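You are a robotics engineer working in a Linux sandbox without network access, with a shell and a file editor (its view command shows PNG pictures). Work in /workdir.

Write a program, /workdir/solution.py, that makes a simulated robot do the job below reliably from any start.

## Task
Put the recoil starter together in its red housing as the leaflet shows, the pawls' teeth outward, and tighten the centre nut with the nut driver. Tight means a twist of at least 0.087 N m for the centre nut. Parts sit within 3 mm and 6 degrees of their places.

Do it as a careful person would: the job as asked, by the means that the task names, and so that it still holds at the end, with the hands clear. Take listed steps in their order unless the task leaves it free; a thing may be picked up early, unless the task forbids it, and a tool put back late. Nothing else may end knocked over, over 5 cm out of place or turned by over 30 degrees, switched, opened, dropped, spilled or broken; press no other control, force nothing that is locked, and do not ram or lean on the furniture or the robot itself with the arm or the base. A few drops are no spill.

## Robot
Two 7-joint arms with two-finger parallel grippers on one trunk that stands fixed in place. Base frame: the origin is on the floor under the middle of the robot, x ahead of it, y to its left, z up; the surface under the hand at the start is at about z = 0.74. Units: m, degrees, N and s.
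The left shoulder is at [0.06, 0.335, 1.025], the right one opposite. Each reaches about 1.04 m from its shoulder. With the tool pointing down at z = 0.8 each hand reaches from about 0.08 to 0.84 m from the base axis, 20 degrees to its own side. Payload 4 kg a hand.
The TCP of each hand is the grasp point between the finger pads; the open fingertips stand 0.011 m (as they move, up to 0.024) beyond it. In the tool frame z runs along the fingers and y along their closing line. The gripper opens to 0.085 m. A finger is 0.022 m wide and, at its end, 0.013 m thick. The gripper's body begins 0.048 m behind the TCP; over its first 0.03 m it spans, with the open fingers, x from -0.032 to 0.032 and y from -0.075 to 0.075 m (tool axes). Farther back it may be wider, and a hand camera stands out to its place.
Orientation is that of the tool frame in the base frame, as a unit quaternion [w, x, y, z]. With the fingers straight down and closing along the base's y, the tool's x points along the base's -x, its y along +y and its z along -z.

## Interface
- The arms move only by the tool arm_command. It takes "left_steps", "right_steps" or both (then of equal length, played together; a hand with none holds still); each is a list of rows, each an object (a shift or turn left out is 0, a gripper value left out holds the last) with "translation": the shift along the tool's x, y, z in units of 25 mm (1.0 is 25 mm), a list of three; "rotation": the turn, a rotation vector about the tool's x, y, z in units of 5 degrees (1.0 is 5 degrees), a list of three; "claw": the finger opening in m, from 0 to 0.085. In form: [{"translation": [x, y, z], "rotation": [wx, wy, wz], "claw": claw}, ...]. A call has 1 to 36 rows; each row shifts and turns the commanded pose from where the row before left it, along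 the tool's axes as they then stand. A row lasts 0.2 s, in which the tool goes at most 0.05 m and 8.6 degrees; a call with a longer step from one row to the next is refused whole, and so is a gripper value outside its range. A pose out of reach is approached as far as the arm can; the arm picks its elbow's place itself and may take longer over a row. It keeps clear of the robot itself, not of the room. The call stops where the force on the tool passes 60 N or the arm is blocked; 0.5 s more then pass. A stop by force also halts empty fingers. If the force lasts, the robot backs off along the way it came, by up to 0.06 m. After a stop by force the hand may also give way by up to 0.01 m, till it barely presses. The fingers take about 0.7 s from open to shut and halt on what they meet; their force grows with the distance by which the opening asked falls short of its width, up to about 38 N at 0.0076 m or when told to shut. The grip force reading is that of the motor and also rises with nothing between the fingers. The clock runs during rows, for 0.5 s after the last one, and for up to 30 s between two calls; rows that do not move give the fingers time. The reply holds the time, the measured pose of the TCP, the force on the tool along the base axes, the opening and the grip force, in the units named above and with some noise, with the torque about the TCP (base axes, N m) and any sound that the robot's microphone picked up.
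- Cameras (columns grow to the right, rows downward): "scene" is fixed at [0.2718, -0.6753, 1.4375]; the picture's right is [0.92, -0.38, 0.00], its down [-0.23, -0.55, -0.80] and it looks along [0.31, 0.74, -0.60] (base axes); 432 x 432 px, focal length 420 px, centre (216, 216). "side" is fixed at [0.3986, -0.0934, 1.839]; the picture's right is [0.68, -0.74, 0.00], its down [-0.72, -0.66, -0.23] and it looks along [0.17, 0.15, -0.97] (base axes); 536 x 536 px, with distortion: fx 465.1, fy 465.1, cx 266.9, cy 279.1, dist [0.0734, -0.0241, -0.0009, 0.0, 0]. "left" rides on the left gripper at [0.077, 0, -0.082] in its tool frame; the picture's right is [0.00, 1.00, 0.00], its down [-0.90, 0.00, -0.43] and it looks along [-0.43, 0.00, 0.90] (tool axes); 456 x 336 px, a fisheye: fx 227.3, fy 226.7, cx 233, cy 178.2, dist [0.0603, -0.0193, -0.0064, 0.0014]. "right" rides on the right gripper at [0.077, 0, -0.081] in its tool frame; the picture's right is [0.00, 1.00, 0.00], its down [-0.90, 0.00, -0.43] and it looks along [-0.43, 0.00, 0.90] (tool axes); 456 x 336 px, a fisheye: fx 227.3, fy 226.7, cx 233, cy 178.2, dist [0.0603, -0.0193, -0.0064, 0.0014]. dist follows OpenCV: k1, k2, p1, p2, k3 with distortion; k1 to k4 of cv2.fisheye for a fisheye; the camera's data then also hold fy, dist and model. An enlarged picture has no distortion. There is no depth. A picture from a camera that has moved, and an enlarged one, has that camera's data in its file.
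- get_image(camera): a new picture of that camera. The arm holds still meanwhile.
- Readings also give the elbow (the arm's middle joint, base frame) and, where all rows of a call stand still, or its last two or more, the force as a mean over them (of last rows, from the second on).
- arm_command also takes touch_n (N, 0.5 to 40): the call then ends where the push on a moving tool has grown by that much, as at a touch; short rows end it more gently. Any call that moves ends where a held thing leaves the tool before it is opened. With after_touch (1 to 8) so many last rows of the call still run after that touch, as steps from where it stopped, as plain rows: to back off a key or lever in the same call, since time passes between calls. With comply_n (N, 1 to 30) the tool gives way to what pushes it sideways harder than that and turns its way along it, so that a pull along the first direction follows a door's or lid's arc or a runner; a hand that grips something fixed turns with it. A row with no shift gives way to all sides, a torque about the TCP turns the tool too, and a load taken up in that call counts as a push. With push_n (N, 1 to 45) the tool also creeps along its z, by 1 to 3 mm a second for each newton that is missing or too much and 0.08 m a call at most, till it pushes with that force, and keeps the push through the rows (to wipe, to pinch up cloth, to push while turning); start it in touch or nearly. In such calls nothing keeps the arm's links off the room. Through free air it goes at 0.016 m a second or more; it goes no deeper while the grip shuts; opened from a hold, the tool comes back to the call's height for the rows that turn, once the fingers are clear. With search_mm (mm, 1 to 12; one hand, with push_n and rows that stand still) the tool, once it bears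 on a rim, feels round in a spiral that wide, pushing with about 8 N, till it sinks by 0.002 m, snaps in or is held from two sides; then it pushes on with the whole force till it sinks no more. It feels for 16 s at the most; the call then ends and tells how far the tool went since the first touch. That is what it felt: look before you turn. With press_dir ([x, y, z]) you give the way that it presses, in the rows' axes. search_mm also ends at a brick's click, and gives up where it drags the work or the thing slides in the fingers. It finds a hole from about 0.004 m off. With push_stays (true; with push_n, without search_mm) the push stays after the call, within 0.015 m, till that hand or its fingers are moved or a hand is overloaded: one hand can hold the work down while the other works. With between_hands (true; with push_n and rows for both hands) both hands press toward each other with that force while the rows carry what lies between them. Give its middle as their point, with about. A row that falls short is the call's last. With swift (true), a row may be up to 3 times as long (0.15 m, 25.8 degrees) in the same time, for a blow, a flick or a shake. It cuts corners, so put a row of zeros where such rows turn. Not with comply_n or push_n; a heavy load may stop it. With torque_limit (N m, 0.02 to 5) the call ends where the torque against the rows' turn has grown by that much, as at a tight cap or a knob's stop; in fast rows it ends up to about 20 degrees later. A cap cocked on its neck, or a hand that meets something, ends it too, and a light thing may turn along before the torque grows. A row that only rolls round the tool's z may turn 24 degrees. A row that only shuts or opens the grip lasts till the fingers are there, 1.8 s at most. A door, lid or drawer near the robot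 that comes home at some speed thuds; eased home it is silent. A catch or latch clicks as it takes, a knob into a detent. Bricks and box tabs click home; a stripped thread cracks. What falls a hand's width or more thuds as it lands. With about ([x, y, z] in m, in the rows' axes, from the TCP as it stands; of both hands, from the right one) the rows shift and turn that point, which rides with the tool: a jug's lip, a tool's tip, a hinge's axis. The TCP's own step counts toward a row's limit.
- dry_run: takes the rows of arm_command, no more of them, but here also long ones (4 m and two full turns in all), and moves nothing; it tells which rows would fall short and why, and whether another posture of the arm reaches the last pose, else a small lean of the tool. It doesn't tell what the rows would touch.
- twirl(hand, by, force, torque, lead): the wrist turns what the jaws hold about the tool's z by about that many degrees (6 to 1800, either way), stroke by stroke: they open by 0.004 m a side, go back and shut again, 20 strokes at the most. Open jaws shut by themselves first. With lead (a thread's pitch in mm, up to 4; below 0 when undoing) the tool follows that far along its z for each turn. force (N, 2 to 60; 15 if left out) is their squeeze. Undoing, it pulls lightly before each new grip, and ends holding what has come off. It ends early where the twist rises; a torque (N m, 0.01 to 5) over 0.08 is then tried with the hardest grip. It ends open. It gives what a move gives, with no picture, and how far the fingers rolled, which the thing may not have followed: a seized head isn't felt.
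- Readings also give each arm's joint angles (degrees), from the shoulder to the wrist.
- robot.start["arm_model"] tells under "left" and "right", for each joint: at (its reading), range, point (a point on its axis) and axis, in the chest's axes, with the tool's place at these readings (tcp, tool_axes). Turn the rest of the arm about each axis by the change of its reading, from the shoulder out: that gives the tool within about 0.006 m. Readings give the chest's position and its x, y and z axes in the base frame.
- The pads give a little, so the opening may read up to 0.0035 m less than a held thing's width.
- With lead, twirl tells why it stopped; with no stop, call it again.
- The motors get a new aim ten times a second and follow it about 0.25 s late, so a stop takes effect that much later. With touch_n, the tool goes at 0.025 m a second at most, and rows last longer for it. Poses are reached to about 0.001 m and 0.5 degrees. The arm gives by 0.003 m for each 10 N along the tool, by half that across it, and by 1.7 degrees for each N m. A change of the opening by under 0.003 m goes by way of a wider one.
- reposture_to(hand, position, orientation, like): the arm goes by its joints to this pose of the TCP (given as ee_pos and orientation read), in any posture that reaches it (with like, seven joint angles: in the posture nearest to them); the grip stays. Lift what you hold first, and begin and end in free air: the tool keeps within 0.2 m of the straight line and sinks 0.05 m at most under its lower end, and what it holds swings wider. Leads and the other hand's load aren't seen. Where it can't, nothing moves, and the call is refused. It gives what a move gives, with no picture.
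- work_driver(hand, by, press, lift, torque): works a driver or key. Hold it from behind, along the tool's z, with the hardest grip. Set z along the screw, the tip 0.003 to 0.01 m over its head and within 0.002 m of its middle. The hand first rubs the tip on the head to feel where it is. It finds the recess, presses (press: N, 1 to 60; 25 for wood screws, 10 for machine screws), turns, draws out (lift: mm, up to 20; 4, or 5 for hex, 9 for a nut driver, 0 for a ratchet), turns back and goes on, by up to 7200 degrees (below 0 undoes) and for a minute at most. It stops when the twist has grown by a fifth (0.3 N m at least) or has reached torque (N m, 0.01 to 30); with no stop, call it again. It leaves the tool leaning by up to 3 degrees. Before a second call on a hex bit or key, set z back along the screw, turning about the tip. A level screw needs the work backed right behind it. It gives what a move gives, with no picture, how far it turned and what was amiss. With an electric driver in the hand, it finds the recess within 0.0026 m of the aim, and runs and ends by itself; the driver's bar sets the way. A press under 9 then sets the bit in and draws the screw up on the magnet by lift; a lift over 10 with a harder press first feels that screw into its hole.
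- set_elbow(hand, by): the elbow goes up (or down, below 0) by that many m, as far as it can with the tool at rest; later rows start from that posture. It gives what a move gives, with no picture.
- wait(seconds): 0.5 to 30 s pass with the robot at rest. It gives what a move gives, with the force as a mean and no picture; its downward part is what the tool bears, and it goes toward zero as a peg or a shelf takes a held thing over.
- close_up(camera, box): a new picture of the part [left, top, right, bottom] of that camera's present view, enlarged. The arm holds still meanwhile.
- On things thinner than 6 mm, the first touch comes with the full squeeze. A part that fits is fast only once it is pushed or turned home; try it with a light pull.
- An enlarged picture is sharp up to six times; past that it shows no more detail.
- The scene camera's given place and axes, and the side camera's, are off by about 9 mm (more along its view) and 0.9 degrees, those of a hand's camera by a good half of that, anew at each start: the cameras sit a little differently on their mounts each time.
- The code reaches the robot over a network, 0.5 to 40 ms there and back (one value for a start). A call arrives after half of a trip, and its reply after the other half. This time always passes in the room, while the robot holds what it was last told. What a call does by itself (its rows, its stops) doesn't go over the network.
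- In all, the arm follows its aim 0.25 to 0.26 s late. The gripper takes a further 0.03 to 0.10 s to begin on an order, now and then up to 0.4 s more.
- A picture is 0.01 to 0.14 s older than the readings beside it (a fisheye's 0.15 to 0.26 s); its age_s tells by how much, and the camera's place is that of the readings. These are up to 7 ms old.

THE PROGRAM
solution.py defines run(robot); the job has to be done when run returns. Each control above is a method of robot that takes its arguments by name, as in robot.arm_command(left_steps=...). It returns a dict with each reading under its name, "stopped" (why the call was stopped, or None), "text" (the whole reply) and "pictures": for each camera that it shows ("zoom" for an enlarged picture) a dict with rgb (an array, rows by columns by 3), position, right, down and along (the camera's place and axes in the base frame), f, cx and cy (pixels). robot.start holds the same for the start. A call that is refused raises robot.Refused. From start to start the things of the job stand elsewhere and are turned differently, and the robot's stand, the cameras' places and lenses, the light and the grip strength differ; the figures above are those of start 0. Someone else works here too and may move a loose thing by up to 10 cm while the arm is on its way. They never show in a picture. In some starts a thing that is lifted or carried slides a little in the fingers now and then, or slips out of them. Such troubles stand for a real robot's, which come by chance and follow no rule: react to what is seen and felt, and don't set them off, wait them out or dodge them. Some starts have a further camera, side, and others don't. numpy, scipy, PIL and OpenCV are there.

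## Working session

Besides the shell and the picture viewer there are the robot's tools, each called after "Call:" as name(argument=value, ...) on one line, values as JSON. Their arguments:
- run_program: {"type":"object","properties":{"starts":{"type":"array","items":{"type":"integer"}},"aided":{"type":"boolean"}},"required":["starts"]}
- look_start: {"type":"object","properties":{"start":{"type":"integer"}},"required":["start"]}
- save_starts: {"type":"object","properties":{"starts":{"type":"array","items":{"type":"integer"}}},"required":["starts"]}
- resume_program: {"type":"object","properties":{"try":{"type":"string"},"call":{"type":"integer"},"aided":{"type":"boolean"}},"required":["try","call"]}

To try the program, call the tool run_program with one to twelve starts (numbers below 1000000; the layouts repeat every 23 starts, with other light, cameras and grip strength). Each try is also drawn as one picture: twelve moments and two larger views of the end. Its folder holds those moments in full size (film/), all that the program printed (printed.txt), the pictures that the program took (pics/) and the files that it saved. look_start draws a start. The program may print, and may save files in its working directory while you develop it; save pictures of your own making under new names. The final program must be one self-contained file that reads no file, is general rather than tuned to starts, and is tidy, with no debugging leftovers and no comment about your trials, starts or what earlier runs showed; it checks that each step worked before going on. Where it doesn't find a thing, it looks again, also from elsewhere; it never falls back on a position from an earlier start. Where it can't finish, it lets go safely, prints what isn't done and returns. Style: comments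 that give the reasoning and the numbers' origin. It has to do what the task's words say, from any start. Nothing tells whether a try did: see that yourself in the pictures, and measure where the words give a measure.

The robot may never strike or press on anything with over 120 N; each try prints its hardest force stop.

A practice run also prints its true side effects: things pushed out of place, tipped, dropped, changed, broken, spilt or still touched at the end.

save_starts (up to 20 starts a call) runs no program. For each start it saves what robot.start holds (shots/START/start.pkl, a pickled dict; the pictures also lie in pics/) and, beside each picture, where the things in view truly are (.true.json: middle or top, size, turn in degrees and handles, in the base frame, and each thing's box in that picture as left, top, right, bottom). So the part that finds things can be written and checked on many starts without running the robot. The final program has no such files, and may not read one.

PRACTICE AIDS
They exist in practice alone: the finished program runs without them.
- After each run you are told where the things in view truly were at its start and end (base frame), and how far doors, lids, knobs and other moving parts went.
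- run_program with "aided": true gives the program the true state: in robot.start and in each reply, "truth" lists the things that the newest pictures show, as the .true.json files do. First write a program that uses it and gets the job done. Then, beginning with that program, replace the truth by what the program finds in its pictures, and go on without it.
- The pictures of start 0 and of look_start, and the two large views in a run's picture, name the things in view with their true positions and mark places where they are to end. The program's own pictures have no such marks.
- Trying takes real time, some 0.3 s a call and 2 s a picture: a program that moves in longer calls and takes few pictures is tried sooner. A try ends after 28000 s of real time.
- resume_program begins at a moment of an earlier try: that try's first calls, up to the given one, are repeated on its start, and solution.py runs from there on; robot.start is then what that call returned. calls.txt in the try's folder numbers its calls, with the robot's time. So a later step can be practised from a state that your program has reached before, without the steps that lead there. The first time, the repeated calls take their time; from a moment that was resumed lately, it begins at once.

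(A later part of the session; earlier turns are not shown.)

```bash
cd /workdir; sed -n 330,583p src/g_job.py
```

```text
        # A part may slide along the pads or swing about the closing line, but hardly moves otherwise.
        axes, slack = hand.pose[:3, :3], [0.7 * MM, 0.3 * MM, 1.5 * MM, 1, 5, 2]
        starts = [shifted(turned(expected, turn(axes[:, 1], a), shape.centre(expected)), -slide * MM * Z)
                  for slide in (0, 2.5, -2.5, 5, 7.5) for a in (0, 12, -12)]
        score, pose = best_fit(shape, starts, [view], 0.65, slack, 1.5 * MM, blockers, axes)
        change = inv(hand.pose) @ pose
        log('inhand', shape.name, round(score, 2), (shape.centre(change) - shape.centre(grip.hold)) * 1000,
            rotvec(change[:3, :3] @ grip.hold[:3, :3].T), shape.centre(pose), seen(self, shape))
        if score < 0.3:
            raise Trouble(f'the {shape.name} has shifted in the fingers')
        grip.hold = change
        hand.move(above @ inv(grip.hold))

    def height_left(self, grip):
        """How far the held part still is above its goal."""
        return (grip.hand.pose @ grip.hold)[2, 3] - grip.goal[2, 3]

    def lower(self, grip, height, touch, aside=(0, 0)):
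        """Takes the held part to some height over its goal. Tells whether it touched on the way."""
        hand = grip.hand
        return hand.nudge(grip.goal[:3, 3] + (*aside, height) - (hand.pose @ grip.hold)[:3, 3], touch)

    def let_go(self, hand):
        """Opens the fingers a little and draws the hand straight up. The part is entered where it was left."""
        grip, hand.grip = hand.grip, None
        grip.thing.pose = hand.pose @ grip.hold
        self.bench.things.append(grip.thing)
        hand.set_opening(grip.width + 2 * RELEASE_PLAY)
        hand.move(self.raised(hand, shifted(hand.aim, 20 * MM * Z)))

    def set_down(self, grip):
        if not self.lower(grip, grip.drop, touch=3):
            self.lower(grip, grip.drop - MM, touch=3)
        grip.hand.nudge(0.5 * MM * Z)
        self.let_go(grip.hand)

    def relocate(self, thing, flip):
        """Sets a part down on a free spot, turned onto its next side or not. Tells whether it could."""
        grip = plan_move(self.bench, self.hands, thing, flip)
        if grip is None:
            return False
        log('relocate', thing.shape.name, flip, grip.hand.side, grip.goal[:3, 3])
        self.pick(grip)
        self.bring(grip, 15 * MM)
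        self.set_down(grip)
        return True

    def drag(self, thing):
        """Slides a hemmed-in part clear under the shut fingertips, which grip it better than the floor does."""
        plan = plan_drag(self.bench, self.hands, thing)
        if plan is None:
            raise Trouble(f'the fingers find no room round the {thing.shape.name}')
        hand, tool, shift = plan
        log('drag', thing.shape.name, hand.side, shift * 1e3, (tool[:3, 3] - thing.centre) * 1e3, hand.roll(tool))
        self.travel(hand, shifted(tool, 40 * MM * Z), opening=0, still=STILL_ROWS)
        thing.measured = False
        self.descend(hand, tool[:3, 3], [15 * MM, 4 * MM], thing.shape)
        start = hand.pose
        hand.follow([shifted(start, s * shift) for s in (0, 0, 0, 0, *np.linspace(0, 1, 14))], push_n=3)
        log('  dragged', (hand.pose[:3, 3] - tool[:3, 3]) * 1e3, hand.force)
        thing.pose = shifted(thing.pose, 0.7 * shift)       # it may have lagged behind
        hand.nudge(10 * MM * Z)

    def insert(self, grip):
        """Lowers the held part over the stud and the post, or into its pocket. Where it catches, it feels round."""
        shape, seat = grip.thing.shape, grip.goal[2, 3]
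        if shape is PAWL:
            mouths = [POCKET_DEPTH * MM]
        else:
            mouths = [self.bench.on_post(top)[2] - seat for top in (STUD_TOP, POST_TOP)]
        self.bring(grip, mouths[0] + 8 * MM)
        # Each step corrects the backlash that the one before has shown.
        heights = [mouth + above * MM for mouth in mouths for above in (4, 1.5) if mouth + above * MM > grip.drop]
        threaded = min(mouth for mouth in mouths if mouth >= 0) - 3 * MM       # from here on it can slide home alone
        for i, aside in enumerate(FEELING):
            for height in [*heights, grip.drop]:
                if self.lower(grip, height, 6, aside):
                    break
            left = self.height_left(grip)
            log('insert', shape.name, aside * 1e3, round(left * 1000, 1), round(grip.drop * 1000, 1), grip.hand.force,
                (grip.hand.pose @ grip.hold)[:2, 3] * 1000 - grip.goal[:2, 3] * 1000)
            if left < grip.drop + 2.5 * MM or i >= 2 and left < threaded:
                return
            heights = [left + 2.5 * MM, left + 1.5 * MM] + [height for height in heights if height < left - 3 * MM]
        raise Trouble(f'the {shape.name} does not go in')

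    def check_seat(self, thing, goal):
        """Looks at a part in its seat from two sides."""
        shape = thing.shape
        views = self.close_pair(shape.centre(goal), shape.radius + 8 * MM, 15)
        blockers = [(other.shape, other.pose) for other in self.bench.near(goal[:3, 3], 0.02, thing)]
        pose = fit(shape, goal, views, [1.5 * MM, 1.5 * MM, 3 * MM, 3, 3, 5], 2 * MM, blockers)
        score = agreement(shape, pose, views, blockers)
        miss, tilt = pose[:3, 3] - goal[:3, 3], angle(pose[:3, 2], Z)
        log('seat', shape.name, round(score, 2), miss * 1000, round(tilt, 1), round(heading(pose[:3, 0]) - heading(goal[:3, 0]), 1), [round(standout(shape, pose, v), 2) for v in views], seen(self, shape))
        if shape is BLUE_WASHER and max(standout(shape, pose, view) for view in views) < 0.08:
            return False        # the cassette's rings look just like its edges, so its colour has to show too
        if score > 0.55 and np.abs(miss).max() < 2.5 * MM and tilt < 5:     # an empty seat gives 0.45 at most
            thing.seated, thing.pose = True, level([*pose[:2, 3], goal[2, 3]], heading(pose[:3, 0]))
        return thing.seated

    # ---- the nut

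    def twirl(self, hand, turns, **options):
        """Turns the nut down with the fingers. Returns the turns made, and whether the twist ended them."""
        reply = self.link.call('twirl', hand=hand.side, by=360 * turns, force=10, lead=THREAD / MM, **options)
        log('twirl', round(turns, 2), tail(reply), (hand.pose[:3, 3] - self.bench.on_post(STUD_TOP)) * 1e3)
        hand.aim = hand.pose
        if reply['stopped'] and 'twist' not in reply['stopped']:
            raise Trouble(f'the fingers lost the nut: {reply["stopped"]}')
        return reply.get('fingers rolled', 0) / 360, bool(reply['stopped'])

    def look_at_nut(self, nut):
        """Measures how the nut is turned, and (to about 0.7 mm) how far down the stud it is."""
        top = self.bench.on_post(STUD_TOP)
        views = self.close_pair(top - 2 * MM * Z, 14 * MM, 15)
        starts = [level(top - depth * MM * Z, yaw) for depth in (8, 6.5, 5, 3.5, 2) for yaw in range(0, 60, 15)]
        score, pose = best_fit(NUT, starts, views, 1, [0.5 * MM, 0.5 * MM, MM, 0.03, 0.03, 10])
        log('nut', round(score, 2), (pose[:3, 3] - top) * 1e3, heading(pose[:3, 0]), seen(self, NUT))
        nut.seated = score > 0.45
        if not nut.seated:
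            raise Trouble('the nut is not on the stud')
        nut.pose = level([*top[:2], pose[2, 3]], heading(pose[:3, 0]))
        return top[2] - pose[2, 3]

    def start_nut(self, grip):
        """Starts the held nut on the stud's thread. The fingers keep hold till a light pull shows that it has caught."""
        hand = grip.hand
        for aside in FEELING[1:7]:
            self.lower(grip, -4 * MM, 2, aside)
            hand.follow([hand.pose @ frame(turn(Z, a)) for a in range(0, 121, 15)], push_n=3)
            log('nut start', self.height_left(grip) * 1e3, hand.force, hand.joints[6])
            height = self.height_left(grip)
            # Of the pull, 3 N only take off the push. A loose nut rises by most of the way.
            caught = hand.nudge(5 * MM * Z, touch=7, shift=MM) or self.height_left(grip) < height + MM
            log('  pull', caught, self.height_left(grip) * 1e3, hand.force)
            if caught:
                break
            hand.move(turned(hand.aim, turn(Z, 120), grip.goal[:3, 3]))
        else:
            raise Trouble('the nut does not catch the thread')
        hand.follow([hand.pose] * 3, push_n=1)
        self.twirl(hand, 1.7)
        self.let_go(hand)
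        hand.ease_wrist()
        grip.thing.seated = True

    def run_nut_down(self):
        """Takes the started nut by its flats and turns it on. Tells whether it is then finger-tight."""
        if not self.seated(NUT):
            return self.advance(NUT, STUD_TOP)
        nut = self.seated(NUT)[0]
        turns = (NUT_DEPTH - self.look_at_nut(nut)) / THREAD + 1.6      # the stack gives by nearly a turn
        hand = self.hand_for(nut.centre)
        point = nut.pose[:3, 3] + (tip_length(0.01) + 0.3 * MM) * Z
        tools = [frame(nut.pose[:3, :3] @ turn(Z, 60 * k) @ DOWN, point) for k in range(6)]
        self.travel(hand, shifted(min(tools, key=lambda T: abs(hand.roll(T) - 170)), 12 * MM * Z), opening=0.02)
        self.descend(hand, point, [5 * MM, 2 * MM], NUT)
        snug = False
        while turns > 0.1 and not snug:
            made, stopped = self.twirl(hand, min(turns, 2), torque=FINGER_TIGHT)
            turns, snug = turns - max(made, 0.2), stopped and made < 0.1        # a stop counts once it repeats
            point = point - made * THREAD * Z
            if hand.pose[2, 3] > point[2] + 0.8 * MM:       # the fingers tend to creep up the nut
                hand.nudge(point - hand.pose[:3, 3], touch=2)
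        hand.nudge(20 * MM * Z, shift=ROW_SHIFT)
        hand.ease_wrist()
        return self.look_at_nut(nut) > NUT_DEPTH - 0.7 * MM and snug

    # ---- the reel

    def true_up_reel(self, offset, tolerance):
        """Tells whether the reel stands at an offset from its place. If not, it is turned there by its block."""
        reel = self.seated(REEL)[0]
        views = self.close_pair(reel.centre, 0.075, 15)
        blockers = [(other.shape, other.pose) for other in self.bench.near(reel.centre, 0, reel)]
        reel.pose = refine(REEL, reel.pose, views, 3 * MM, 14, blockers)
        error = wrap(heading(reel.pose[:3, 0]) - heading(self.bench.housing.pose[:3, 1]) - offset, 180)
        log('reel', round(agreement(REEL, reel.pose, views, blockers), 2), round(error + offset, 1), seen(self, REEL))
        if abs(error) < tolerance:
            return True
        # The pads take the last 11 mm of the block, which leaves them 3 mm clear of the guide plate.
        hand, width = self.hand_for(reel.centre), REEL.pinches[0].width
        tools = [reel.pose @ level(Z * (18 * MM + tip_length(width)), yaw) @ frame(DOWN, X * side * 39.5 * MM)
                 for yaw in (0, 180) for side in (1, -1)]
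        tool = min(filter(hand.reaches, tools), key=lambda T: abs(hand.roll(T) - 100))
        self.travel(hand, shifted(tool, 30 * MM * Z), opening=width + 10 * MM)
        self.descend(hand, tool[:3, 3], [15 * MM, 4 * MM], REEL)
        hand.set_opening(width - 4 * MM)
        arc = np.linspace(0, -error - math.copysign(REEL_PLAY, error), 2 + int(abs(error) / 2))[1:]
        hand.move(*(turned(hand.aim, turn(Z, a), self.bench.on_post(0)) for a in arc), touch=12)
        hand.set_opening(width + 10 * MM)
        return False

    # ---- the order of work

    def in_the_way(self, part):
        """Loose things that lie in the housing or on a part."""
        return [thing for thing in self.bench.things if thing.shape.pinches and not thing.seated and thing is not part
                and (flat_distance(thing.centre, self.bench.on_post(0)) < 0.08
                     or self.bench.support(thing.centre, thing)[1] is part)]

    def advance(self, shape, height):
        """Takes the next step toward fitting a part: clears the way, stands it upright, or fits it."""
        part = self.find(shape)
        for thing in self.in_the_way(part)[:1] or ([part] if part.rest.onto is not None or part.tilt > LEANING else []):
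            thing = self.measure(thing)
            if not (thing.rest.onto is not None and self.relocate(thing, True) or self.relocate(thing, False)):
                self.drag(thing)
            return
        grip = plan_fitting(self.bench, self.hands, part, self.seats(shape, height))
        if grip is None:
            if not self.relocate(part, False):
                self.drag(part)
            return
        self.pick(grip)
        self.insert(grip)
        if shape is NUT:
            self.start_nut(grip)
        else:
            self.let_go(grip.hand)
            if not self.check_seat(part, grip.goal):
                raise Trouble(f'the {shape.name} is not in its seat')

    def fit_part(self, shape, height, count):
        """Works toward having count parts of a shape in their seats, and tells whether they are."""
        if len(self.seated(shape)) < count:
            self.advance(shape, height)
        return len(self.seated(shape)) >= count

    def put_aside(self, grip):
        """Gets rid of a held part after a failure, on the nearest free spot."""
        hand, shape = grip.hand, grip.thing.shape
        hand.move(self.raised(hand, shifted(hand.aim, 5 * MM * Z)))
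        grip.drop = 0
        if not choose_spot(self.bench, [hand], grip, self.bench.free_spots(grip.thing), 0, np.arange(0, 20, 2) * MM):
            raise GiveUp(f'there is no place to put the {shape.name} down')
        self.travel(hand, shifted(grip.goal, 20 * MM * Z) @ inv(grip.hold))
        self.set_down(grip)

    def note_loss(self, grip):
        """Enters a part that has left the fingers under the place where it did, unless it fell into its seat."""
        hand, thing = grip.hand, grip.thing
        hand.grip, pose = None, hand.pose @ grip.hold
        hand.move(self.raised(hand, shifted(hand.aim, 5 * MM * Z)))
        centre = thing.shape.centre(pose)
        thing.pose = thing.shape.resting(pose[:3, :3], centre, self.bench.support(centre)[0])
        self.bench.things.append(thing)
        if grip.fitting and flat_distance(pose[:3, 3], grip.goal[:3, 3]) < 15 * MM:
            if thing.shape is NUT:
                thing.seated = True         # the next look at the stud settles it
            else:
                self.check_seat(thing, grip.goal)
```

```bash
cd /workdir; cat src/h_driver.py
```

```text
# ---------------------------------------------------------------------------------------------- the driver

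# A driver that lies on the table cannot be taken from behind, as the wrist would be in the table. It is taken
# from the side instead, by the waist of its handle, where it neither rolls nor creeps out of the pads. The hand
# then swings round the post with it, which the wrist allows from 90 to 14 degrees off the line from the shoulder.
# Merely to move the driver it may be taken by the shaft, near its centre of mass, where the fingers need less room.
NECK, SHAFT = 139.5 * MM, 105 * MM      # places along the driver
WIDTH_AT = {NECK: 28 * MM, SHAFT: 7 * MM}
WORKING = (NECK, 25)                    # a place to grip, and the hand's slant toward the handle's end
CARRYING = [*((SHAFT, slant) for slant in range(-40, 25, 8)), *((NECK, slant) for slant in range(-35, 36, 10))]
NECK_BITE = 11 * MM         # the fingertips pass the driver's axis by no more than the table allows when it lies flat
SWING = (90, 14)
SNUG_DEPTH = 7.5 * MM       # from the stud's top down to the finger-tight nut's underside
HOOK_LEAN, HOOK_OFFSET = 6, 1.3 * MM        # the stud leaves the socket 2.2 mm to each side
ENGAGED = 2.3 * MM          # half the nut's height; a socket that leans on the nut is at most 1.4 mm below its top
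FINAL_TWIST = 0.22      # N m: the 0.087 asked for, plus what side forces on the socket add to the wrist's reading


def lift_path(hand, tool):
    """From where the driver lies up to a height at which it can swing upright, and back to stay in reach."""
    return [shifted(tool, up * Z - back * hand.outward(tool[:3, 3])) for up, back in ((0.04, 0.004), (0.24, 0.12))]


def can_lift(hand, tool):
    return all(hand.reaches(T) for T in (tool, *lift_path(hand, tool)))


def on_driver(place, slant, lean, bite):
    """The tool's pose in the driver's frame, at some place along it and with the fingertips passing its axis by bite."""
    return frame(turn(Z, lean) @ turn(Y, slant + 90), place * Z) @ frame(p=(bite - tip_length(WIDTH_AT[place])) * Z)


def plan_driver(bench, hands, driver, ways, goals):
    """The firmest of some ways to grip the driver, with the first goal at which it can lay it down; or None.

    The hand may have to lean round the driver to reach it, and the lower finger then meets the table sooner."""
    options = []
    for hand, (place, slant), lean, spare in itertools.product(hands, ways, range(-32, 33, 2), (0, 3 * MM)):
        width, play = WIDTH_AT[place], 6 * MM if place == NECK else 4 * MM
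        tool = driver.pose @ on_driver(place, slant, lean, 0)
        pads = apply(tool, box_corners(gripper_boxes(width, 4 * MM)[[0, 1, 4, 5]]))
        bite = min((driver.bottom + 0.8 * MM - pads[:, 2].min()) / tool[2, 2], NECK_BITE) - spare
        hold = inv(on_driver(place, slant, lean, bite))
        if bite > (5 if ways == [WORKING] else 2.5) * MM and can_lift(hand, driver.pose @ inv(hold)):
            merit = bite - 0.15 * width - 0.02 * MM * abs(lean)     # the thick neck leaves the pads' ends sooner
            options.append((merit, Grip(hand, driver, width, driver.pose @ inv(hold), hold, 0, play)))

    def has_room(grip, pose):
        tool = pose @ inv(grip.hold)
        return can_lift(grip.hand, tool) and bench.is_clear(tool, gripper_boxes(grip.width, grip.play), 2 * MM, driver)

    for _, grip in sorted(options, key=lambda option: -option[0]):
        if has_room(grip, driver.pose):     # at the goal, a touch of the table only ends the move
            grip.goal = next((goal for goal in goals if has_room(grip, shifted(goal, 3 * MM * Z))), None)
            if grip.goal is not None:
                return grip
    return None


def stations(bench, hands, driver):
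    """Free places on the table from where one of the hands can take the driver squarely, the nearest first."""
    edges = cKDTree(np.vstack([thing.skin() for thing in bench.things if thing is not driver])[:, :2])
    post, places = bench.on_post(0), []
    for turning in range(-160, 181, 20):
        lying = lying_driver(driver.centre, heading(driver.pose[:3, 2]) + turning, bench.table)
        for shift in itertools.product(np.arange(-0.4, 0.11, 0.02), np.arange(-0.4, 0.41, 0.02), [0]):
            pose = shifted(lying, shift)
            axis = apply(pose, np.outer(np.linspace(0, DRIVER.height, 12), Z))
            x, y, _ = (axis - post).T
            if (0.05 - TABLE_FRONT < x.min() and x.max() < 0.25 and np.abs(y).max() < TABLE_SIDE - 0.1
                    and edges.query(axis[:, :2])[0].min() > 45 * MM
                    and edges.query(apply(pose, NECK * Z)[:2])[0] > 75 * MM       # the knuckles stand out by 53 mm
                    and any(can_lift(hand, pose @ on_driver(*WORKING, 0, -5 * MM)) for hand in hands)):
                places.append((np.linalg.norm(shift) + 2 * MM * abs(turning), pose))
    places.sort(key=lambda place: place[0])
    return [pose for _, pose in places[:400] if bench.support(DRIVER.centre(pose), driver)[1] is None]


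class Tightening(Assembly):
    """Tightening the nut with the driver."""

    tight = False
    driver_home = None

    def helper(self, grip):
        return next(hand for hand in self.hands if hand is not grip.hand)

    def swing_range(self, hand, hold):
        """The driver's yaws at the start and at the end of a stroke, as far as the arm reaches with 1 cm to spare."""
        stud = self.bench.on_post(STUD_TOP)
        ahead = heading(hand.outward(stud)) - heading(hold[2])
        yaws = [ahead + hand.sign * a for a in range(SWING[1], SWING[0] + 1, 2)]
        yaws = [yaw for yaw in yaws if np.linalg.norm(hand.arm(level(stud, yaw) @ inv(hold))) < ARM_REACH - 0.01]
        return max(yaws, default=ahead), min(yaws, default=ahead)

    def workers(self):
        """The hands that can swing the driver on by more than one of the nut's flats, or else the one that does best."""
        hold = inv(on_driver(*WORKING, 0, NECK_BITE))
        sweeps = [np.ptp(self.swing_range(hand, hold)) for hand in self.hands]
        return [hand for hand, sweep in zip(self.hands, sweeps) if sweep >= min(65, max(sweeps))]

    def upright(self, grip, height):
        """The tool's pose that holds the driver upright, so many millimetres over the stud."""
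        yaw = np.mean(self.swing_range(grip.hand, grip.hold))
        return level(self.bench.on_post(STUD_TOP + height), yaw) @ inv(grip.hold)

    def lift_driver(self, grip):
        self.pick(grip)
        if self.driver_home is None:
            self.driver_home = grip.hand.pose @ grip.hold
        grip.hand.move(lift_path(grip.hand, grip.hand.aim)[0], shift=10 * MM)

    def stand_driver(self, grip):
        """Swings the lifted driver upright over the stud, and has the other hand look on from its side."""
        hand, helper = grip.hand, self.helper(grip)
        high = lift_path(hand, grip.tool)[1]
        hand.move(high, self.upright(grip, 42), self.upright(grip, 16))
        # The helper lies level and points at the driver, so that its camera has all of it in view.
        inward = -helper.sign * Y
        lookout = frame(np.c_[Z, np.cross(inward, Z), inward], self.bench.on_post(STUD_TOP + 82) - 0.15 * inward)
        helper.move(shifted(lookout, 0.05 * Z - 0.1 * inward), lookout, opening=0.085)

    def sight(self, grip, yaw):
        """Measures the socket anew, as the driver rocks in the fingers with every stroke, and the nut with it.

        Seen in the same pictures, the two are placed without the cameras' errors. Returns the pose of the nut's top."""
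        hands, stud = [grip.hand, self.helper(grip)], self.bench.on_post(STUD_TOP)
        # Straight under the socket, the nut would be cut off by the edge of the hand's own picture.
        beside = level(stud, yaw) @ frame(p=np.array([-14, -hands[1].sign * 13, 6]) * MM)
        grip.hand.move(beside @ inv(grip.hold), still=STILL_ROWS)
        expected = grip.hand.pose @ grip.hold
        fingers = [(Fingers(hand.opening), hand.pose) for hand in hands]
        whole = [hand.look(DRIVER.centre(expected), DRIVER.radius + 20 * MM) for hand in hands]
        swings = sorted(itertools.product(range(-25, 26, 5), range(-15, 16, 5)), key=np.linalg.norm)
        starts = [expected @ turned(np.eye(4), turn(X, a) @ turn(Y, b), NECK * Z) for a, b in swings]
        score, driver = best_fit(DRIVER, starts, whole, 0.55, [3 * MM] * 3 + [3, 3, 0.01], 5 * MM, fingers)
        log('whole', round(score, 2), rotvec((inv(expected) @ driver)[:3, :3]))
        if score > 0.4:
            grip.hold = inv(grip.hand.pose) @ driver
        if score < 0.4 or abs(grip.hold[1, 2]) > 0.12 or angle(driver[:3, 2], Z) > 6:
            raise Trouble('the nut driver has swung in the fingers')
        close = [hand.look((SOCKET.centre(driver) + stud) / 2, 32 * MM) for hand in hands]
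        driver = fit(SOCKET, driver, close, [2 * MM] * 3 + [0.1, 0.1, 0.01], 2 * MM)
        socket = [(SOCKET, driver)]
        starts = [level(stud - SNUG_DEPTH * Z, a) for a in range(0, 60, 15)]
        score, nut = best_fit(NUT, starts, close, 1, [2 * MM] * 3 + [0.03, 0.03, 10], 2 * MM, socket)
        log('sight', round(agreement(DRIVER, driver, whole, fingers), 2), [round(agreement(SOCKET, driver, [v]), 2) for v in close],
            [round(agreement(NUT, nut, [v], socket), 2) for v in close], 'tip', (inv(expected) @ driver)[:3, 3] * 1e3,
            'nut', (nut[:3, 3] - stud) * 1e3, round(heading(nut[:3, 0]) % 60),
            'neck', apply(inv(grip.hand.pose) @ driver, NECK * Z) * 1e3, grip.hand.opening, keep(driver, nut, close))
        if min(score, agreement(SOCKET, driver, close)) < 0.25:
            raise Trouble('the cameras do not show the socket and the nut')
        grip.hold = inv(grip.hand.pose) @ driver
        return shifted(nut, NUT.height * Z)

    def engage(self, grip, top):
        """Sets the socket on the nut, whose top has a pose. Tells whether it went on.

        Set down squarely, the socket would have to be right to 0.2 mm. So it leans, and one side of its rim dips past
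        a corner of the nut. It is drawn back till that side hooks the corner, and is turned till it drops on."""
        hand = grip.hand
        first, last = self.swing_range(hand, grip.hold)
        # The socket's corners lie within 20 degrees of the driver's x axis, so it starts that far short of the nut's.
        first -= max(0, (first - heading(top[:3, 0]) + 8) % 60 - 28)
        corner = turn(Z, first + 50 + wrap(heading(top[:3, 0]) - first + 10, 60)) @ X
        trace = []

        def tool(yaw, lean, offset, height):
            R = turn(np.cross(Z, corner), lean) @ turn(Z, yaw)
            return frame(R, top[:3, 3] + offset * corner + height * Z) @ inv(grip.hold)

        def tip():
            return (hand.pose @ grip.hold)[:3, 3] - top[:3, 3]

        def rub(start, end, rows):
            poses = [tool(*state, tip()[2]) for state in np.linspace(start, end, rows + 1)[1:]]
            stopped = hand.follow(poses, push_n=2.5, press_dir=(-grip.hold[:3, 2]).tolist())
            trace.append((round(end[0]), (np.r_[tip() @ corner, tip() @ np.cross(Z, corner), tip()[2]] * 1e3).round(1)))
            if stopped:
                raise Trouble(f'the {hand.side} hand {stopped}')
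            return end

        state = (first, HOOK_LEAN, HOOK_OFFSET)
        hand.move(tool(*state, 9 * MM))
        for height, touch in ((4.5 * MM, None), (1.5 * MM, 3), (-2 * MM, 3)):
            if hand.nudge(HOOK_OFFSET * corner + height * Z - tip(), touch):
                break
        state = rub(state, state, 3)
        on_top = tip()[2]
        for yaw in [first - 2, *np.arange(first - 10, last, -8)]:
            if tip()[2] < -ENGAGED:
                break
            if tip()[2] > min(on_top + 0.9 * MM, 1.5 * MM):     # it is on the stud, or has ridden over the corner
                log('  lost', *(f'{a}:{t}' for a, t in trace))
                return False
            state = rub(state, (yaw, HOOK_LEAN, -0.85 * HOOK_OFFSET), 6)
        rub(state, (state[0] - 3, 0, 0), 5)
        log('  hook', *(f'{a}:{t}' for a, t in trace))
        return tip()[2] < -ENGAGED

    def swing_driver(self, grip, tip, end, **options):
        """Turns the driver about its tip to the yaw end. Returns why it stopped early, or None."""
        start = grip.hand.pose @ grip.hold
        yaws = np.linspace(heading(start[:3, 0]), end, 2 + int(abs(heading(start[:3, 0]) - end) / 7.5))
        error = inv(level(tip, yaws[0])) @ start        # what is left of the lean is taken out in the first rows
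        poses = [level(tip, yaw) @ blend(error, np.eye(4), min(1.0, k / 3)) for k, yaw in enumerate(yaws)]
        stopped = grip.hand.follow([pose @ inv(grip.hold) for pose in poses[1:]], **options)
        log('stroke', round(yaws[0]), round(heading((grip.hand.pose @ grip.hold)[:3, 0])), round(end), stopped and stopped[:50], grip.hand.force,
            self.link.readings[grip.hand.side + '_moment'])
        if stopped and 'torque grew' not in stopped:
            raise Trouble(f'the {grip.hand.side} hand {stopped}')
        return stopped

    def stroke(self, grip, top, end):
        """Turns the engaged driver clockwise to the yaw end. Tells whether the twist stopped it first."""
        hand = grip.hand
        driver = hand.pose @ grip.hold
        # The rim is kept off the washer, which would drag the reel round.
        tip = np.array([*top[:2], min(driver[2, 3] + MM, top[2] - 3.3 * MM)])
        hand.move(level(tip, heading(driver[:3, 0])) @ inv(grip.hold), shift=MM)
        for _ in range(2):      # one stop may be a catch; a tight nut stops it again after it has been eased
            stopped = self.swing_driver(grip, tip, end, torque_limit=FINAL_TWIST)
            hand.move(level(tip, heading((hand.pose @ grip.hold)[:3, 0]) + 4) @ inv(grip.hold))
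            if not stopped:
                return False
        return True

    def work_nut(self, grip):
        """Sets the driver on the nut and turns it, again and again till the nut is tight."""
        hand = grip.hand
        first, last = self.swing_range(hand, grip.hold)
        for _ in range(10):     # it takes three or four strokes; after many misses a fresh grip does better
            top = self.sight(grip, first - 20)
            engaged = self.engage(grip, top)
            self.tight = engaged and self.stroke(grip, top[:3, 3], last)
            hand.nudge((top[2, 3] + 9 * MM - (hand.pose @ grip.hold)[2, 3]) * Z)
            log('try', engaged, self.tight, truth_of(self, 'centre nut', 'steel', 'plate', 'reel'))
            if self.tight:
                return

    def withdraw_helper(self, helper):
        if angle(helper.pose[:3, 2], -Z) > 45:
            helper.move(shifted(helper.aim, 0.05 * Z + 0.1 * helper.sign * Y), self.parking(helper))

    def return_driver(self, grip):
        """Lays the driver down at its goal. It goes there low over the table, as far as the arm reaches."""
        hand = grip.hand
        self.withdraw_helper(self.helper(grip))
        low, high = lift_path(hand, grip.goal @ inv(grip.hold))
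        if angle((hand.pose @ grip.hold)[:3, 2], Z) < 45:
            hand.move(shifted(hand.aim, 30 * MM * Z), self.upright(grip, 42), high)
        elif all(map(hand.reaches, way := self.low_way(hand, low))):
            hand.move(*way)
        else:
            rise = max(0.0, high[2, 3] - 0.1 - hand.aim[2, 3])
            hand.move(shifted(hand.aim, rise * Z - 0.04 * hand.outward(hand.aim[:3, 3])), high)
        hand.move(low)
        self.lower(grip, -4 * MM, touch=3)
        self.let_go(hand)

    def carry_driver(self, driver, goals):
        """Takes the driver to the first of some goals that a hand can manage. Tells whether there was one."""
        grip = plan_driver(self.bench, self.hands, driver, CARRYING, goals)
        if grip is None:
            return False
        log('carry', grip.hand.side, DRIVER.centre(grip.goal), heading(grip.goal[:3, 2]), grip.width, apply(grip.hold, (SHAFT if grip.width < .02 else NECK) * Z) * 1e3, grip.hold[:3, 2], heading(grip.hold[2]))
        self.lift_driver(grip)
        self.return_driver(grip)
        return True

    def bring_to_hand(self, driver, hands):
        """Lays a driver that lies too far off, or has fallen badly, where one of some hands can take it well."""
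        if not self.carry_driver(driver, stations(self.bench, hands, driver)):
            self.drag(driver)

    def tighten(self):
        if self.tight:
            return True
        driver, workers = self.find(DRIVER), self.workers()
        home = driver.pose if self.driver_home is None else self.driver_home
        grip = plan_driver(self.bench, workers, driver, [WORKING], [home, *stations(self.bench, workers, driver)])
        if grip is None:
            self.bring_to_hand(driver, workers)
            return False
        log('work', grip.hand.side, apply(grip.hold, NECK * Z) * 1e3, heading(grip.hold[2]), self.swing_range(grip.hand, grip.hold), DRIVER.centre(grip.goal))
        self.lift_driver(grip)
        self.stand_driver(grip)
        self.work_nut(grip)
        self.return_driver(grip)
        return self.tight

    def tidy_driver(self):
        """Tells whether the driver lies where it lay, to half of what is allowed. If not, it is carried there."""
        driver, home = self.find(DRIVER), self.driver_home
        log('driver off', flat_distance(driver.centre, DRIVER.centre(home)), angle(driver.pose[:3, 2], home[:3, 2]))
        if flat_distance(driver.centre, DRIVER.centre(home)) < 0.025 and angle(driver.pose[:3, 2], home[:3, 2]) < 15:
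            return True
        if not self.carry_driver(driver, [home]):
            self.bring_to_hand(driver, self.hands)
        return False


# ------------------------------------------------------------------------------------------- the whole job

class Job(Tightening):
    def get_ready(self):
        for hand in self.hands:
            hand.unwind(self.parking(hand))
        self.calibrate()
        return True

    def steps(self):
        """What is to be done, in order: a name, and a function that works on it and tells when it is done."""
        yield 'finding the housing', self.get_ready
        yield 'finding the parts', self.take_stock
        for i, (shape, height) in enumerate(STACK):
            count = STACK[:i + 1].count((shape, height))
            yield f'fitting the {shape.name}', functools.partial(self.fit_part, shape, height, count)
        yield 'running the nut down', self.run_nut_down
        # The driver's strokes drag the reel on by about 4 degrees, and it may end up to 6 from its place.
        yield 'setting the reel ahead', functools.partial(self.true_up_reel, 2.5, 2)
        yield 'tightening the nut', self.tighten
        yield 'putting the driver back', self.tidy_driver
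        yield 'lining the reel up', functools.partial(self.true_up_reel, 0, 4.5)

    def recover(self):
        """After a failed step: empties the hands and lifts them, so that the step can begin afresh."""
        for hand in self.hands:
            hand.aim = hand.pose
        for hand in list(self.hands):
            grip = hand.grip
            if hand.astray and not (grip and grip.thing.shape is DRIVER):
                self.straighten(hand)
            if grip is None:
                self.withdraw_helper(hand)
                hand.move(self.raised(hand, hand.aim))
            elif not grip.holds():
                self.note_loss(grip)
            elif grip.thing.shape is DRIVER:
                self.return_driver(grip)
            else:
                self.put_aside(grip)

    def persevere(self, step):
        """Works on a step till it is done. Trouble that goes on may come from things having been moved unseen."""
        troubles = 0        # in a row
        for _ in range(20):
            try:
                if troubles:
                    self.recover()
                if troubles and troubles % 3 == 0 and self.bench:
                    self.take_stock()
                if step():
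                    return
                troubles = 0
            except Trouble as trouble:
                print(f'Trying again, as {trouble}.')
                troubles += 1
            except (ValueError, LookupError, cv2.error) as error:
                log(traceback.format_exc())
                print(f'Trying again, as a picture or a plan could not be worked out ({error}).')
                troubles += 1
        raise GiveUp('it failed again and again')

    def withdraw(self):
        """Leaves both hands empty and clear of the work, as far as that can be done safely."""
        for _ in range(3):
            try:
                self.recover()
                for hand in self.hands:
                    self.park(hand)
                return
            except (Trouble, GiveUp) as trouble:
                print(f'The hands are not yet clear, as {trouble}.')


def run(robot):
    job = Job(robot)
    steps = list(job.steps())
    try:
        while steps:
            job.persevere(steps[0][1])
            steps.pop(0)
            checkpoint(job, len(steps))
        print('The starter is assembled and its nut is tight.')
    except GiveUp as reason:
        print(f'Gave up, as {reason}. Not done: {", ".join(name for name, _ in steps)}.')
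    job.withdraw()
```

```bash
cd /workdir; cut -c1-220 runs/059_start18/log.txt | sed -n 105,190p
```

```text
[320 630] inspect guide plate 0.91 [0.7837, -0.2423, 0.7454] 0 0 [] 
[322 632] hover guide plate 0.9 [-0.76  0.51 -0.  ]
[326 636] grip guide plate [ 0.05  0.4  -0.97] -0.3
[328 641] inhand guide plate 0.7 [ 1.   -0.41  5.  ] [-0.1  -1.16 -0.27] [0.6548, 0.0999, 0.8434] []
[333 646] insert guide plate [0. 0.] 1.2 0.0 [-3.9 -0.8  2.2] [-0.27 -0.06]
[340 658] seat guide plate 0.93 [ 0.65  0.58 -0.23] 0.4 1.2 [0.0, 0.0] []
[340 658] CHECKPOINT 6 cpu 198
[345 669] inspect steel washer 0.95 [0.6587, -0.1988, 0.7644] 0 0 [] 
[347 672] hover steel washer 0.86 [ 0.09 -0.03 -0.  ]
[351 675] grip steel washer [-0.1  -0.22  0.32] 0.2
[353 679] inhand steel washer 0.8 [ 0.29 -0.37  0.67] [ 0.1  -0.32 -0.09] [0.6552, 0.0997, 0.8444] []
[357 683] insert steel washer [0. 0.] 3.7 4.0 [0.1 0.9 1.3] [ 0.78 -0.72]
[364 695] seat steel washer 0.96 [ 0.37 -0.02 -0.98] 2.1 -0.2 [0.3, 0.3] []
[364 695] CHECKPOINT 5 cpu 199
[369 704] inspect centre nut 0.73 [0.6972, -0.0823, 0.7418] 0 0 [] 
[369 704] relocate centre nut False right [0.6012, -0.0501, 0.7394]
[371 711] hover centre nut 0.73 [-0.18  0.09 -0.  ]
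[375 715] grip centre nut [-0.57 -0.17  0.26] 0.4
[377 718] inhand centre nut 0.61 [ 0.38 -0.32  0.69] [-0.1  -0.27 -0.14] [0.6006, -0.0515, 0.756] []
[380 722]   stop arm_command stopped in row 1 (right hand): the force on the tool changed
[387 730] inspect centre nut 0.76 [0.601, -0.0496, 0.7418] 0 0 [] 
[390 739] hover centre nut 0.7 [-0.19  0.56 -0.  ]
[394 743] grip centre nut [ 0.41  0.15 -0.05] 0.3
[396 749] inhand centre nut 0.72 [0.3515, 0.2129, 1.008] [0.02 2.67 0.05] [0.6551, 0.0995, 0.8441] []
[400 752] insert centre nut [0. 0.] -1.1 0.0 [-0.4 -0.8 -2. ] [-0.32 -0.19]
[401 753]   stop arm_command stopped in row 1 (left hand): the force on the tool changed 
[402 757] nut start -1.5653 [-0.1 -3.3  3.1] 141.1
[403 758]   pull True -1.4521 [ 3.2 -3.9 -4.1]
[405 802]   stop twirl the grip shut on nothing
[405 802] twirl 1.7 {'stopped': 'the grip shut on nothing', 'fingers rolled': 380.0, 'strokes': 3} [ 0.47 -1.66 26.26]
[405 802] !! Trying again, as the fingers lost the nut: the grip shut on nothing.
[411 812] nut 0.72 [-0.13  0.25 -3.26] 51.3627 []
[416 867] twirl 2 {'fingers rolled': 720.0, 'strokes': 5} [-0.33  0.14 18.96]
[417 922] twirl 2 {'fingers rolled': 720.0, 'strokes': 5} [-0.23  0.14 17.66]
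[418 960]   stop twirl the twist at the wrist rose to the torque asked for
[418 960] twirl 1.34 {'stopped': 'the twist at the wrist rose to the torque asked for', 'fingers rolled': 184.0, 'strokes': 5} [-0.23  0.74 17.36]
[419 971]   stop twirl the twist at the wrist rose to the torque asked for
[419 971] twirl 0.83 {'stopped': 'the twist at the wrist rose to the torque asked for', 'fingers rolled': 1.0, 'strokes': 2} [-0.13  0.64 17.36]
[425 979] nut 0.69 [-0.41  0.12 -6.59] 31.1213 []
[425 979] CHECKPOINT 4 cpu 205
[429 984] reel 0.83 -2.3 []
[440 1001] reel 0.83 2.6 []
[440 1001] CHECKPOINT 3 cpu 210
[444 1008] inspect driver 0.71 [0.8441, 0.0689, 0.7535] 77.9936 []
[444 1008] carry left [0.8441, 0.2089, 0.7535] 117.9936 0.007 [ 0.   -0.   16.38] [-1.  0.  0.] -20.0
[446 1020] hover nut driver 0.65 [ 0.66 -0.36 -0.  ]
[450 1026] grip nut driver [-0.31  0.26  0.12] -0.2
[454 1033]   stop arm_command stopped in row 11 (left hand): the force on the tool changed
[460 1043] inspect driver 0.69 [0.8435, 0.2106, 0.7535] 117.9936 []
[460 1043] work left [ 0.    0.   12.75] 0.0 (68.46391353911004, -7.536086460889962) [0.8435, 0.2106, 0.7535]
[462 1053] hover nut driver 0.76 [ 0.47  0.84 -0.  ]
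[466 1058] grip nut driver [-0.23  0.01 -0.07] -0.2
[472 1072] whole 0.71 [ 0.05 -0.11 -0.  ]
[474 1072] sight 0.68 [0.57, 0.67] [0.61, 0.55] tip [ 2.18  0.43 -1.24] nut [-0.71  0.62 -7.44] 37 neck [ 0.09  0.32 14.91] 0.0278 
[478 1077]   stop arm_command stopped in row 1 (left hand): the force on the tool changed 
[485 1088]   hook 57:[ 1.4  0.2 -0.4] 55:[-0.7  0.7 -0.4] 47:[-1.5  0.7 -0.4] 39:[-0.7 -1.5 -0.5] 31:[-1.9 -0.  -0.8] 23:[-1.7 -0.2 -4.1] 20:[-1.4  0.5 -4.5]
[487 1091] stroke 20 -7 -8 None [ 0.7 -0.7 -3.4] [-0.1, 0.04, 0.1]
[490 1093] try True False [None, None, None, None]
[493 1097] whole 0.7 [-0.59  0.44  0.  ]
[495 1097] sight 0.7 [0.55, 0.68] [0.57, 0.54] tip [-1.15 -1.26  0.05] nut [-0.8   0.62 -7.4 ] 6 neck [ 0.1   0.5  14.81] 0.027 
[499 1102]   stop arm_command stopped in row 2 (left hand): the force on the tool changed 
[504 1110]   hook 68:[ 1.2 -0.5 -0.4] 66:[-0.4  0.7  0.2] 58:[-1.5 -0.1 -1.6] 50:[-1.4 -0.8 -3.6] 47:[-1.2  1.  -4.2]
[506 1114] stroke 47 -7 -8 None [ 1.4 -1.1 -4. ] [-0.12, -0.03, 0.17]
[509 1116] try True False [None, None, None, None]
[512 1120] whole 0.73 [-0.72 -0.41 -0.  ]
[514 1120] sight 0.71 [0.53, 0.68] [0.51, 0.54] tip [ 1.15 -1.8  -0.45] nut [-0.81  0.6  -7.61] 5 neck [ 0.46  0.45 15.13] 0.027 
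[522 1131]   hook 68:[ 1.4  0.  -0.5] 66:[ 0.2 -0.2 -0.7] 58:[-1.3  0.8 -2.3] 55:[-1.  -1.3 -4.8]
[524 1134]   stop arm_command stopped in row 7 (left hand): the torque grew by the amount asked; the commanded pose is now the measured one
[524 1134] stroke 55 13 -8 stopped in row 7 (left hand): the torque grew by t [ 0.1 -0.3  0.5] [0.0, 0.04, -0.01]
[526 1136]   stop arm_command stopped in row 3 (left hand): the torque grew by the amount asked; the commanded pose is now the measured one
[526 1136] stroke 16 5 -8 stopped in row 3 (left hand): the torque grew by t [-0.5  0.4 -1. ] [-0.14, 0.02, -0.1]
[529 1139] try True True [None, None, None, None]
[533 1154]   stop arm_command stopped in row 12 (left hand): the force on the tool changed
[535 1156] CHECKPOINT 2 cpu 226
[539 1162] inspect driver 0.7 [0.8425, 0.2116, 0.7535] 117.8886 []
[539 1162] driver off 0.1421 39.8392
[539 1162] carry left [0.8455, 0.0695, 0.7534] 78.0174 0.007 [ 0.   -0.   16.39] [-1.  0.  0.] -20.0
[541 1171] hover nut driver 0.65 [ 0.63 -0.45 -0.  ]
[545 1176] grip nut driver [-0.12 -0.22  0.61] -0.6
[549 1184]   stop arm_command stopped in row 12 (left hand): the force on the tool changed
[555 1194] inspect driver 0.74 [0.8444, 0.0713, 0.7535] 78.3434 []
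[555 1194] driver off 0.0021 0.3374
[555 1194] CHECKPOINT 1 cpu 233
[559 1202] reel 0.84 -2.0 []
[559 1202] CHECKPOINT 0 cpu 235
[559 1202] !! The starter is assembled and its nut is tight.
```

```bash
cd /workdir; cut -c1-200 runs/059_start19/log.txt | grep -E 'seat|!!|twirl|nut |hook|lost|stroke|try|reel|driver|work|carry' | tail -60; cat final.py
```

```text
[57 99] inspect rope reel 0.87 [0.5507, 0.403, 0.755] 0 0 [] 
[67 123] confirm nut driver [1.87]
[92 234] inspect centre nut 0.6 [0.5208, -0.0949, 0.7458] 1 17 [] 
      rope reel [0.551, 0.403, 0.755] rest 0
      nut driver [0.747, 0.02, 0.754] rest 0
      centre nut [0.521, -0.095, 0.746] rest 1
[138 314] seat spring cassette 0.93 [ 1.03 -0.04 -0.52] 0.6 -0.0 [0.0, 0.0] []
[159 348] seat blue washer 0.9 [-0.18  0.53 -0.36] 2.2 0.1 [0.25, 0.22] []
[162 354] hover rope reel 0.85 [ 0.05 -0.12 -0.  ]
[166 359] grip rope reel [-0.81  0.21 -0.2 ] 0.5
[168 363] inhand rope reel 0.8 [0.09 0.32 0.78] [ 0.15  0.04 -0.1 ] [0.5544, 0.0998, 0.8578] []
[174 371] insert rope reel [0. 0.] -0.2 0.0 [-0.5  0.3 -1.5] [ 0.6  -0.26]
[180 379] seat rope reel 0.9 [ 0.47 -0.15  0.03] 0.2 0.2 [0.0, 0.0] []
[198 406] seat pawl 0.8 [ 1.17 -0.34 -0.84] 1.1 -0.3 [0.3, 0.3] []
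[223 448] seat pawl 0.87 [-1.29  0.16  1.27] 1.9 0.1 [0.3, 0.3] []
[244 479] seat friction spring 0.9 [-0.42  0.55 -0.06] 0.4 -0.3 [0.3, 0.3] []
[263 504] seat guide plate 0.93 [-0.    0.61 -0.46] 0.4 -2.9 [0.0, 0.0] []
[282 525] seat steel washer 0.96 [ 0.48 -0.14 -0.89] 1.9 -0.2 [0.3, 0.16] []
[282 525] relocate centre nut True right [0.5207, -0.0712, 0.7425]
[284 530] hover centre nut 0.57 [ 0.46 -0.53  0.  ]
[288 534] grip centre nut [-0.49  0.07  0.24] 0.3
[290 538] inhand centre nut 0.51 [-0.26  0.45 -0.97] [  0.11 -14.6    1.03] [0.5217, -0.0704, 0.7602] []
[300 555] inspect centre nut 0.77 [0.5198, -0.0704, 0.7425] 0 0 [] 
[302 558] hover centre nut 0.75 [-0.06  0.43 -0.  ]
[306 562] grip centre nut [ 0.41 -0.75  0.47] 0.3
[308 567] inhand centre nut 0.76 [-0.1   0.36 -0.88] [0.15 0.6  0.22] [0.5558, 0.0994, 0.8479] []
[311 570] insert centre nut [0. 0.] 0.3 0.0 [-0.3 -0.4  0.1] [0.37 0.67]
[313 575] nut start -1.6168 [ 1.  -2.   3.2] -75.3
[316 622] twirl 1.7 {'fingers rolled': 612.0, 'strokes': 5} [-0.14 -0.22 21.18]
[324 637] nut 0.73 [-0.05  0.06 -3.41] -4.4402 []
[329 691] twirl 2 {'fingers rolled': 720.0, 'strokes': 5} [ 0.26 -0.02 18.58]
[330 758]   stop twirl the twist at the wrist rose to the torque asked for
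[330 758] twirl 2 {'stopped': 'the twist at the wrist rose to the torque asked for', 'fingers rolled': 641.0, 'strokes': 6} [ 0.06 -0.22 16.48]
[331 769]   stop twirl the twist at the wrist rose to the torque asked for
[331 769] twirl 1.41 {'stopped': 'the twist at the wrist rose to the torque asked for', 'fingers rolled': 2.0, 'strokes': 2} [ 0.16 -0.22 16.58]
[337 780] nut 0.72 [ 0.09  0.24 -8.17] 42.0815 []
[341 784] reel 0.83 -1.4 []
[352 802] reel 0.82 3.2 []
[357 814] inspect driver 0.68 [0.7466, 0.0198, 0.7542] 87.3835 []
[357 814] work left [ 0.    0.   12.75] 0.0 (64.8851380448134, -11.114861955186601) [0.7466, 0.0198, 0.7542]
[359 823] hover nut driver 0.56 [ 0.99  0.51 -0.  ]
[363 829] grip nut driver [-0.59  0.4  -0.84] -0.3
[371 843] sight 0.69 [0.68, 0.67] [0.01, 0.56] tip [ 2.65 -1.02 -1.11] nut [ 0.35 -0.82 -7.6 ] 47 neck [-0.73  0.49 14.87] 0.0277 
[381 858]   hook 65:[ 1.3  0.2 -0.6] 63:[ 0.9  0.7 -1.3] 55:[ 0.2  0.5 -1.3] 47:[-0.9 -1.  -0.9] 39:[-2.1 -0.6 -3.2] 36:[-2.2  0.3 -5.8]
[383 862] stroke 35 -11 -11 None [-0.6 -3.  -1.6] [-0.36, 0.16, 0.03]
[386 864] try True False [None, None, None, None]
[391 868] sight 0.71 [0.65, 0.69] [0.25, 0.54] tip [-1.2   1.61  0.04] nut [ 0.22  0.22 -8.37] 5 neck [-0.77  0.24 14.89] 0.0274 
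[399 880]   hook 65:[ 0.7  0.1 -0.6] 63:[-0.1  0.3 -0.9] 55:[-0.8  0.3 -2.8] 52:[-0.6  0.2 -4.8]
[401 883] stroke 52 -12 -11 None [ 0.2 -2.1 -3.8] [-0.21, 0.09, 0.08]
[404 885] try True False [None, None, None, None]
[409 889] sight 0.71 [0.65, 0.71] [0.0, 0.56] tip [0.7  0.07 0.16] nut [ 0.2  -0.49 -8.15] 2 neck [-0.89  0.41 14.78] 0.0274 
[417 901]   hook 65:[ 1.7 -0.5 -0.8] 63:[ 0.8 -0.1 -0.8] 55:[-0.4  0.7 -2.6] 52:[-0.6 -0.4 -5.2]
[419 905] stroke 52 -4 -11 stopped in row 9 (left hand): the torque grew by t [-0.4  1.1 -1.4] [0.02, 0.11, -0.05]
[421 907] stroke 0 -7 -11 stopped in row 2 (left hand): the torque grew by t [ 0.2 -0.2 -0.9] [-0.02, 0.02, -0.02]
[424 909] try True True [None, None, None, None]
[434 934] inspect driver 0.69 [0.7472, 0.0197, 0.7542] 85.7497 []
[434 934] driver off 0.0012 1.632
[438 942] reel 0.82 -0.8 []
[438 942] !! The starter is assembled and its nut is tight.
"""Builds the final solution.py from src/: strips the development-only statements."""
import ast, glob, builtins, sys
src = ''.join(open(f).read() for f in sorted(glob.glob('/workdir/src/*.py'))).rstrip() + '\n'
drop = set()
for node in ast.walk(ast.parse(src)):
    text = ast.get_source_segment(src, node) if isinstance(node, (ast.Expr, ast.Assign)) else ''
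    if text.startswith(('log(', 'keep_survey(', 'checkpoint(', 'trace.append(', 'trace = ', 'thing.merit = ')):
        drop |= set(range(node.lineno, node.end_lineno + 1))
out = ''.join(l for i, l in enumerate(src.splitlines(True), 1) if i not in drop)
tree = ast.parse(out)
# names that are used but never bound, and bound but never used
bound, used, attrs = set(dir(builtins)), set(), set()
for n in ast.walk(tree):
    if isinstance(n, ast.Name): (used if isinstance(n.ctx, ast.Load) else bound).add(n.id)
    elif isinstance(n, (ast.FunctionDef, ast.ClassDef)): bound.add(n.name)
    elif isinstance(n, ast.arg): bound.add(n.arg)
    elif isinstance(n, ast.alias): bound.add((n.asname or n.name).split('.')[0])
    elif isinstance(n, ast.ExceptHandler) and n.name: bound.add(n.name)
    elif isinstance(n, ast.Attribute) and isinstance(n.ctx, ast.Load): attrs.add(n.attr)
print('unbound:', used - bound)
print('unused:', bound - set(dir(builtins)) - used - attrs - {'run', '_', '__init__'})
print('attributes set only:', {n.attr for n in ast.walk(tree) if isinstance(n, ast.Attribute) and isinstance(n.ctx, ast.Store)} - attrs)
for f in ast.walk(tree):
    if isinstance(f, ast.FunctionDef):
        names = [n for n in ast.walk(f) if isinstance(n, ast.Name)]
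        idle = ({n.id for n in names if isinstance(n.ctx, ast.Store)} | {a.arg for a in f.args.args}) - {n.id for n in names if isinstance(n.ctx, ast.Load)} - {'_', 'self'}
        if idle: print('idle in', f.name, idle)
print('long lines:', [i for i, l in enumerate(out.splitlines(), 1) if len(l) > 125], 'lines', out.count('\n'))
open(sys.argv[1] if sys.argv[1:] else '/workdir/solution.py', 'w').write(out)
```

```bash
cd /workdir; cp -r src src_bak_8; python3 final.py; grep -nE 'log\(|keep|checkpoint|truth|traceback|pickle|open\(' solution.py | head; python3 -c "import ast;ast.parse(open('solution.py').read())"; wc -l solution.py
```

```text
unbound: set()
unused: set()
attributes set only: set()
long lines: [] lines 2308
42:    return v / (np.linalg.norm(v, axis=-1, keepdims=True) + 1e-12)
252:        keep = ~self.hides(P, own_eye, np.geomspace(0.4 * MM, 2 * self.radius, 14))
253:        P, D = apply(T, P[keep]), D[keep] @ T[:3, :3].T
255:            keep = ~shape.hides(apply(inv(pose), P), apply(inv(pose), eye), np.arange(2, 90, 2) * MM)
256:            P, D = P[keep], D[keep]
427:        rho = np.linalg.norm(v[..., :2], axis=-1, keepdims=True) + 1e-12
433:            rho = np.linalg.norm(v, axis=-1, keepdims=True) + 1e-12
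485:    return cv2.GaussianBlur(np.log(rgb.astype(np.float32) + 25), (0, 0), blur)
505:        keep = view.inside(uv)
506:        if keep.sum() < 8:
2308 solution.py
```

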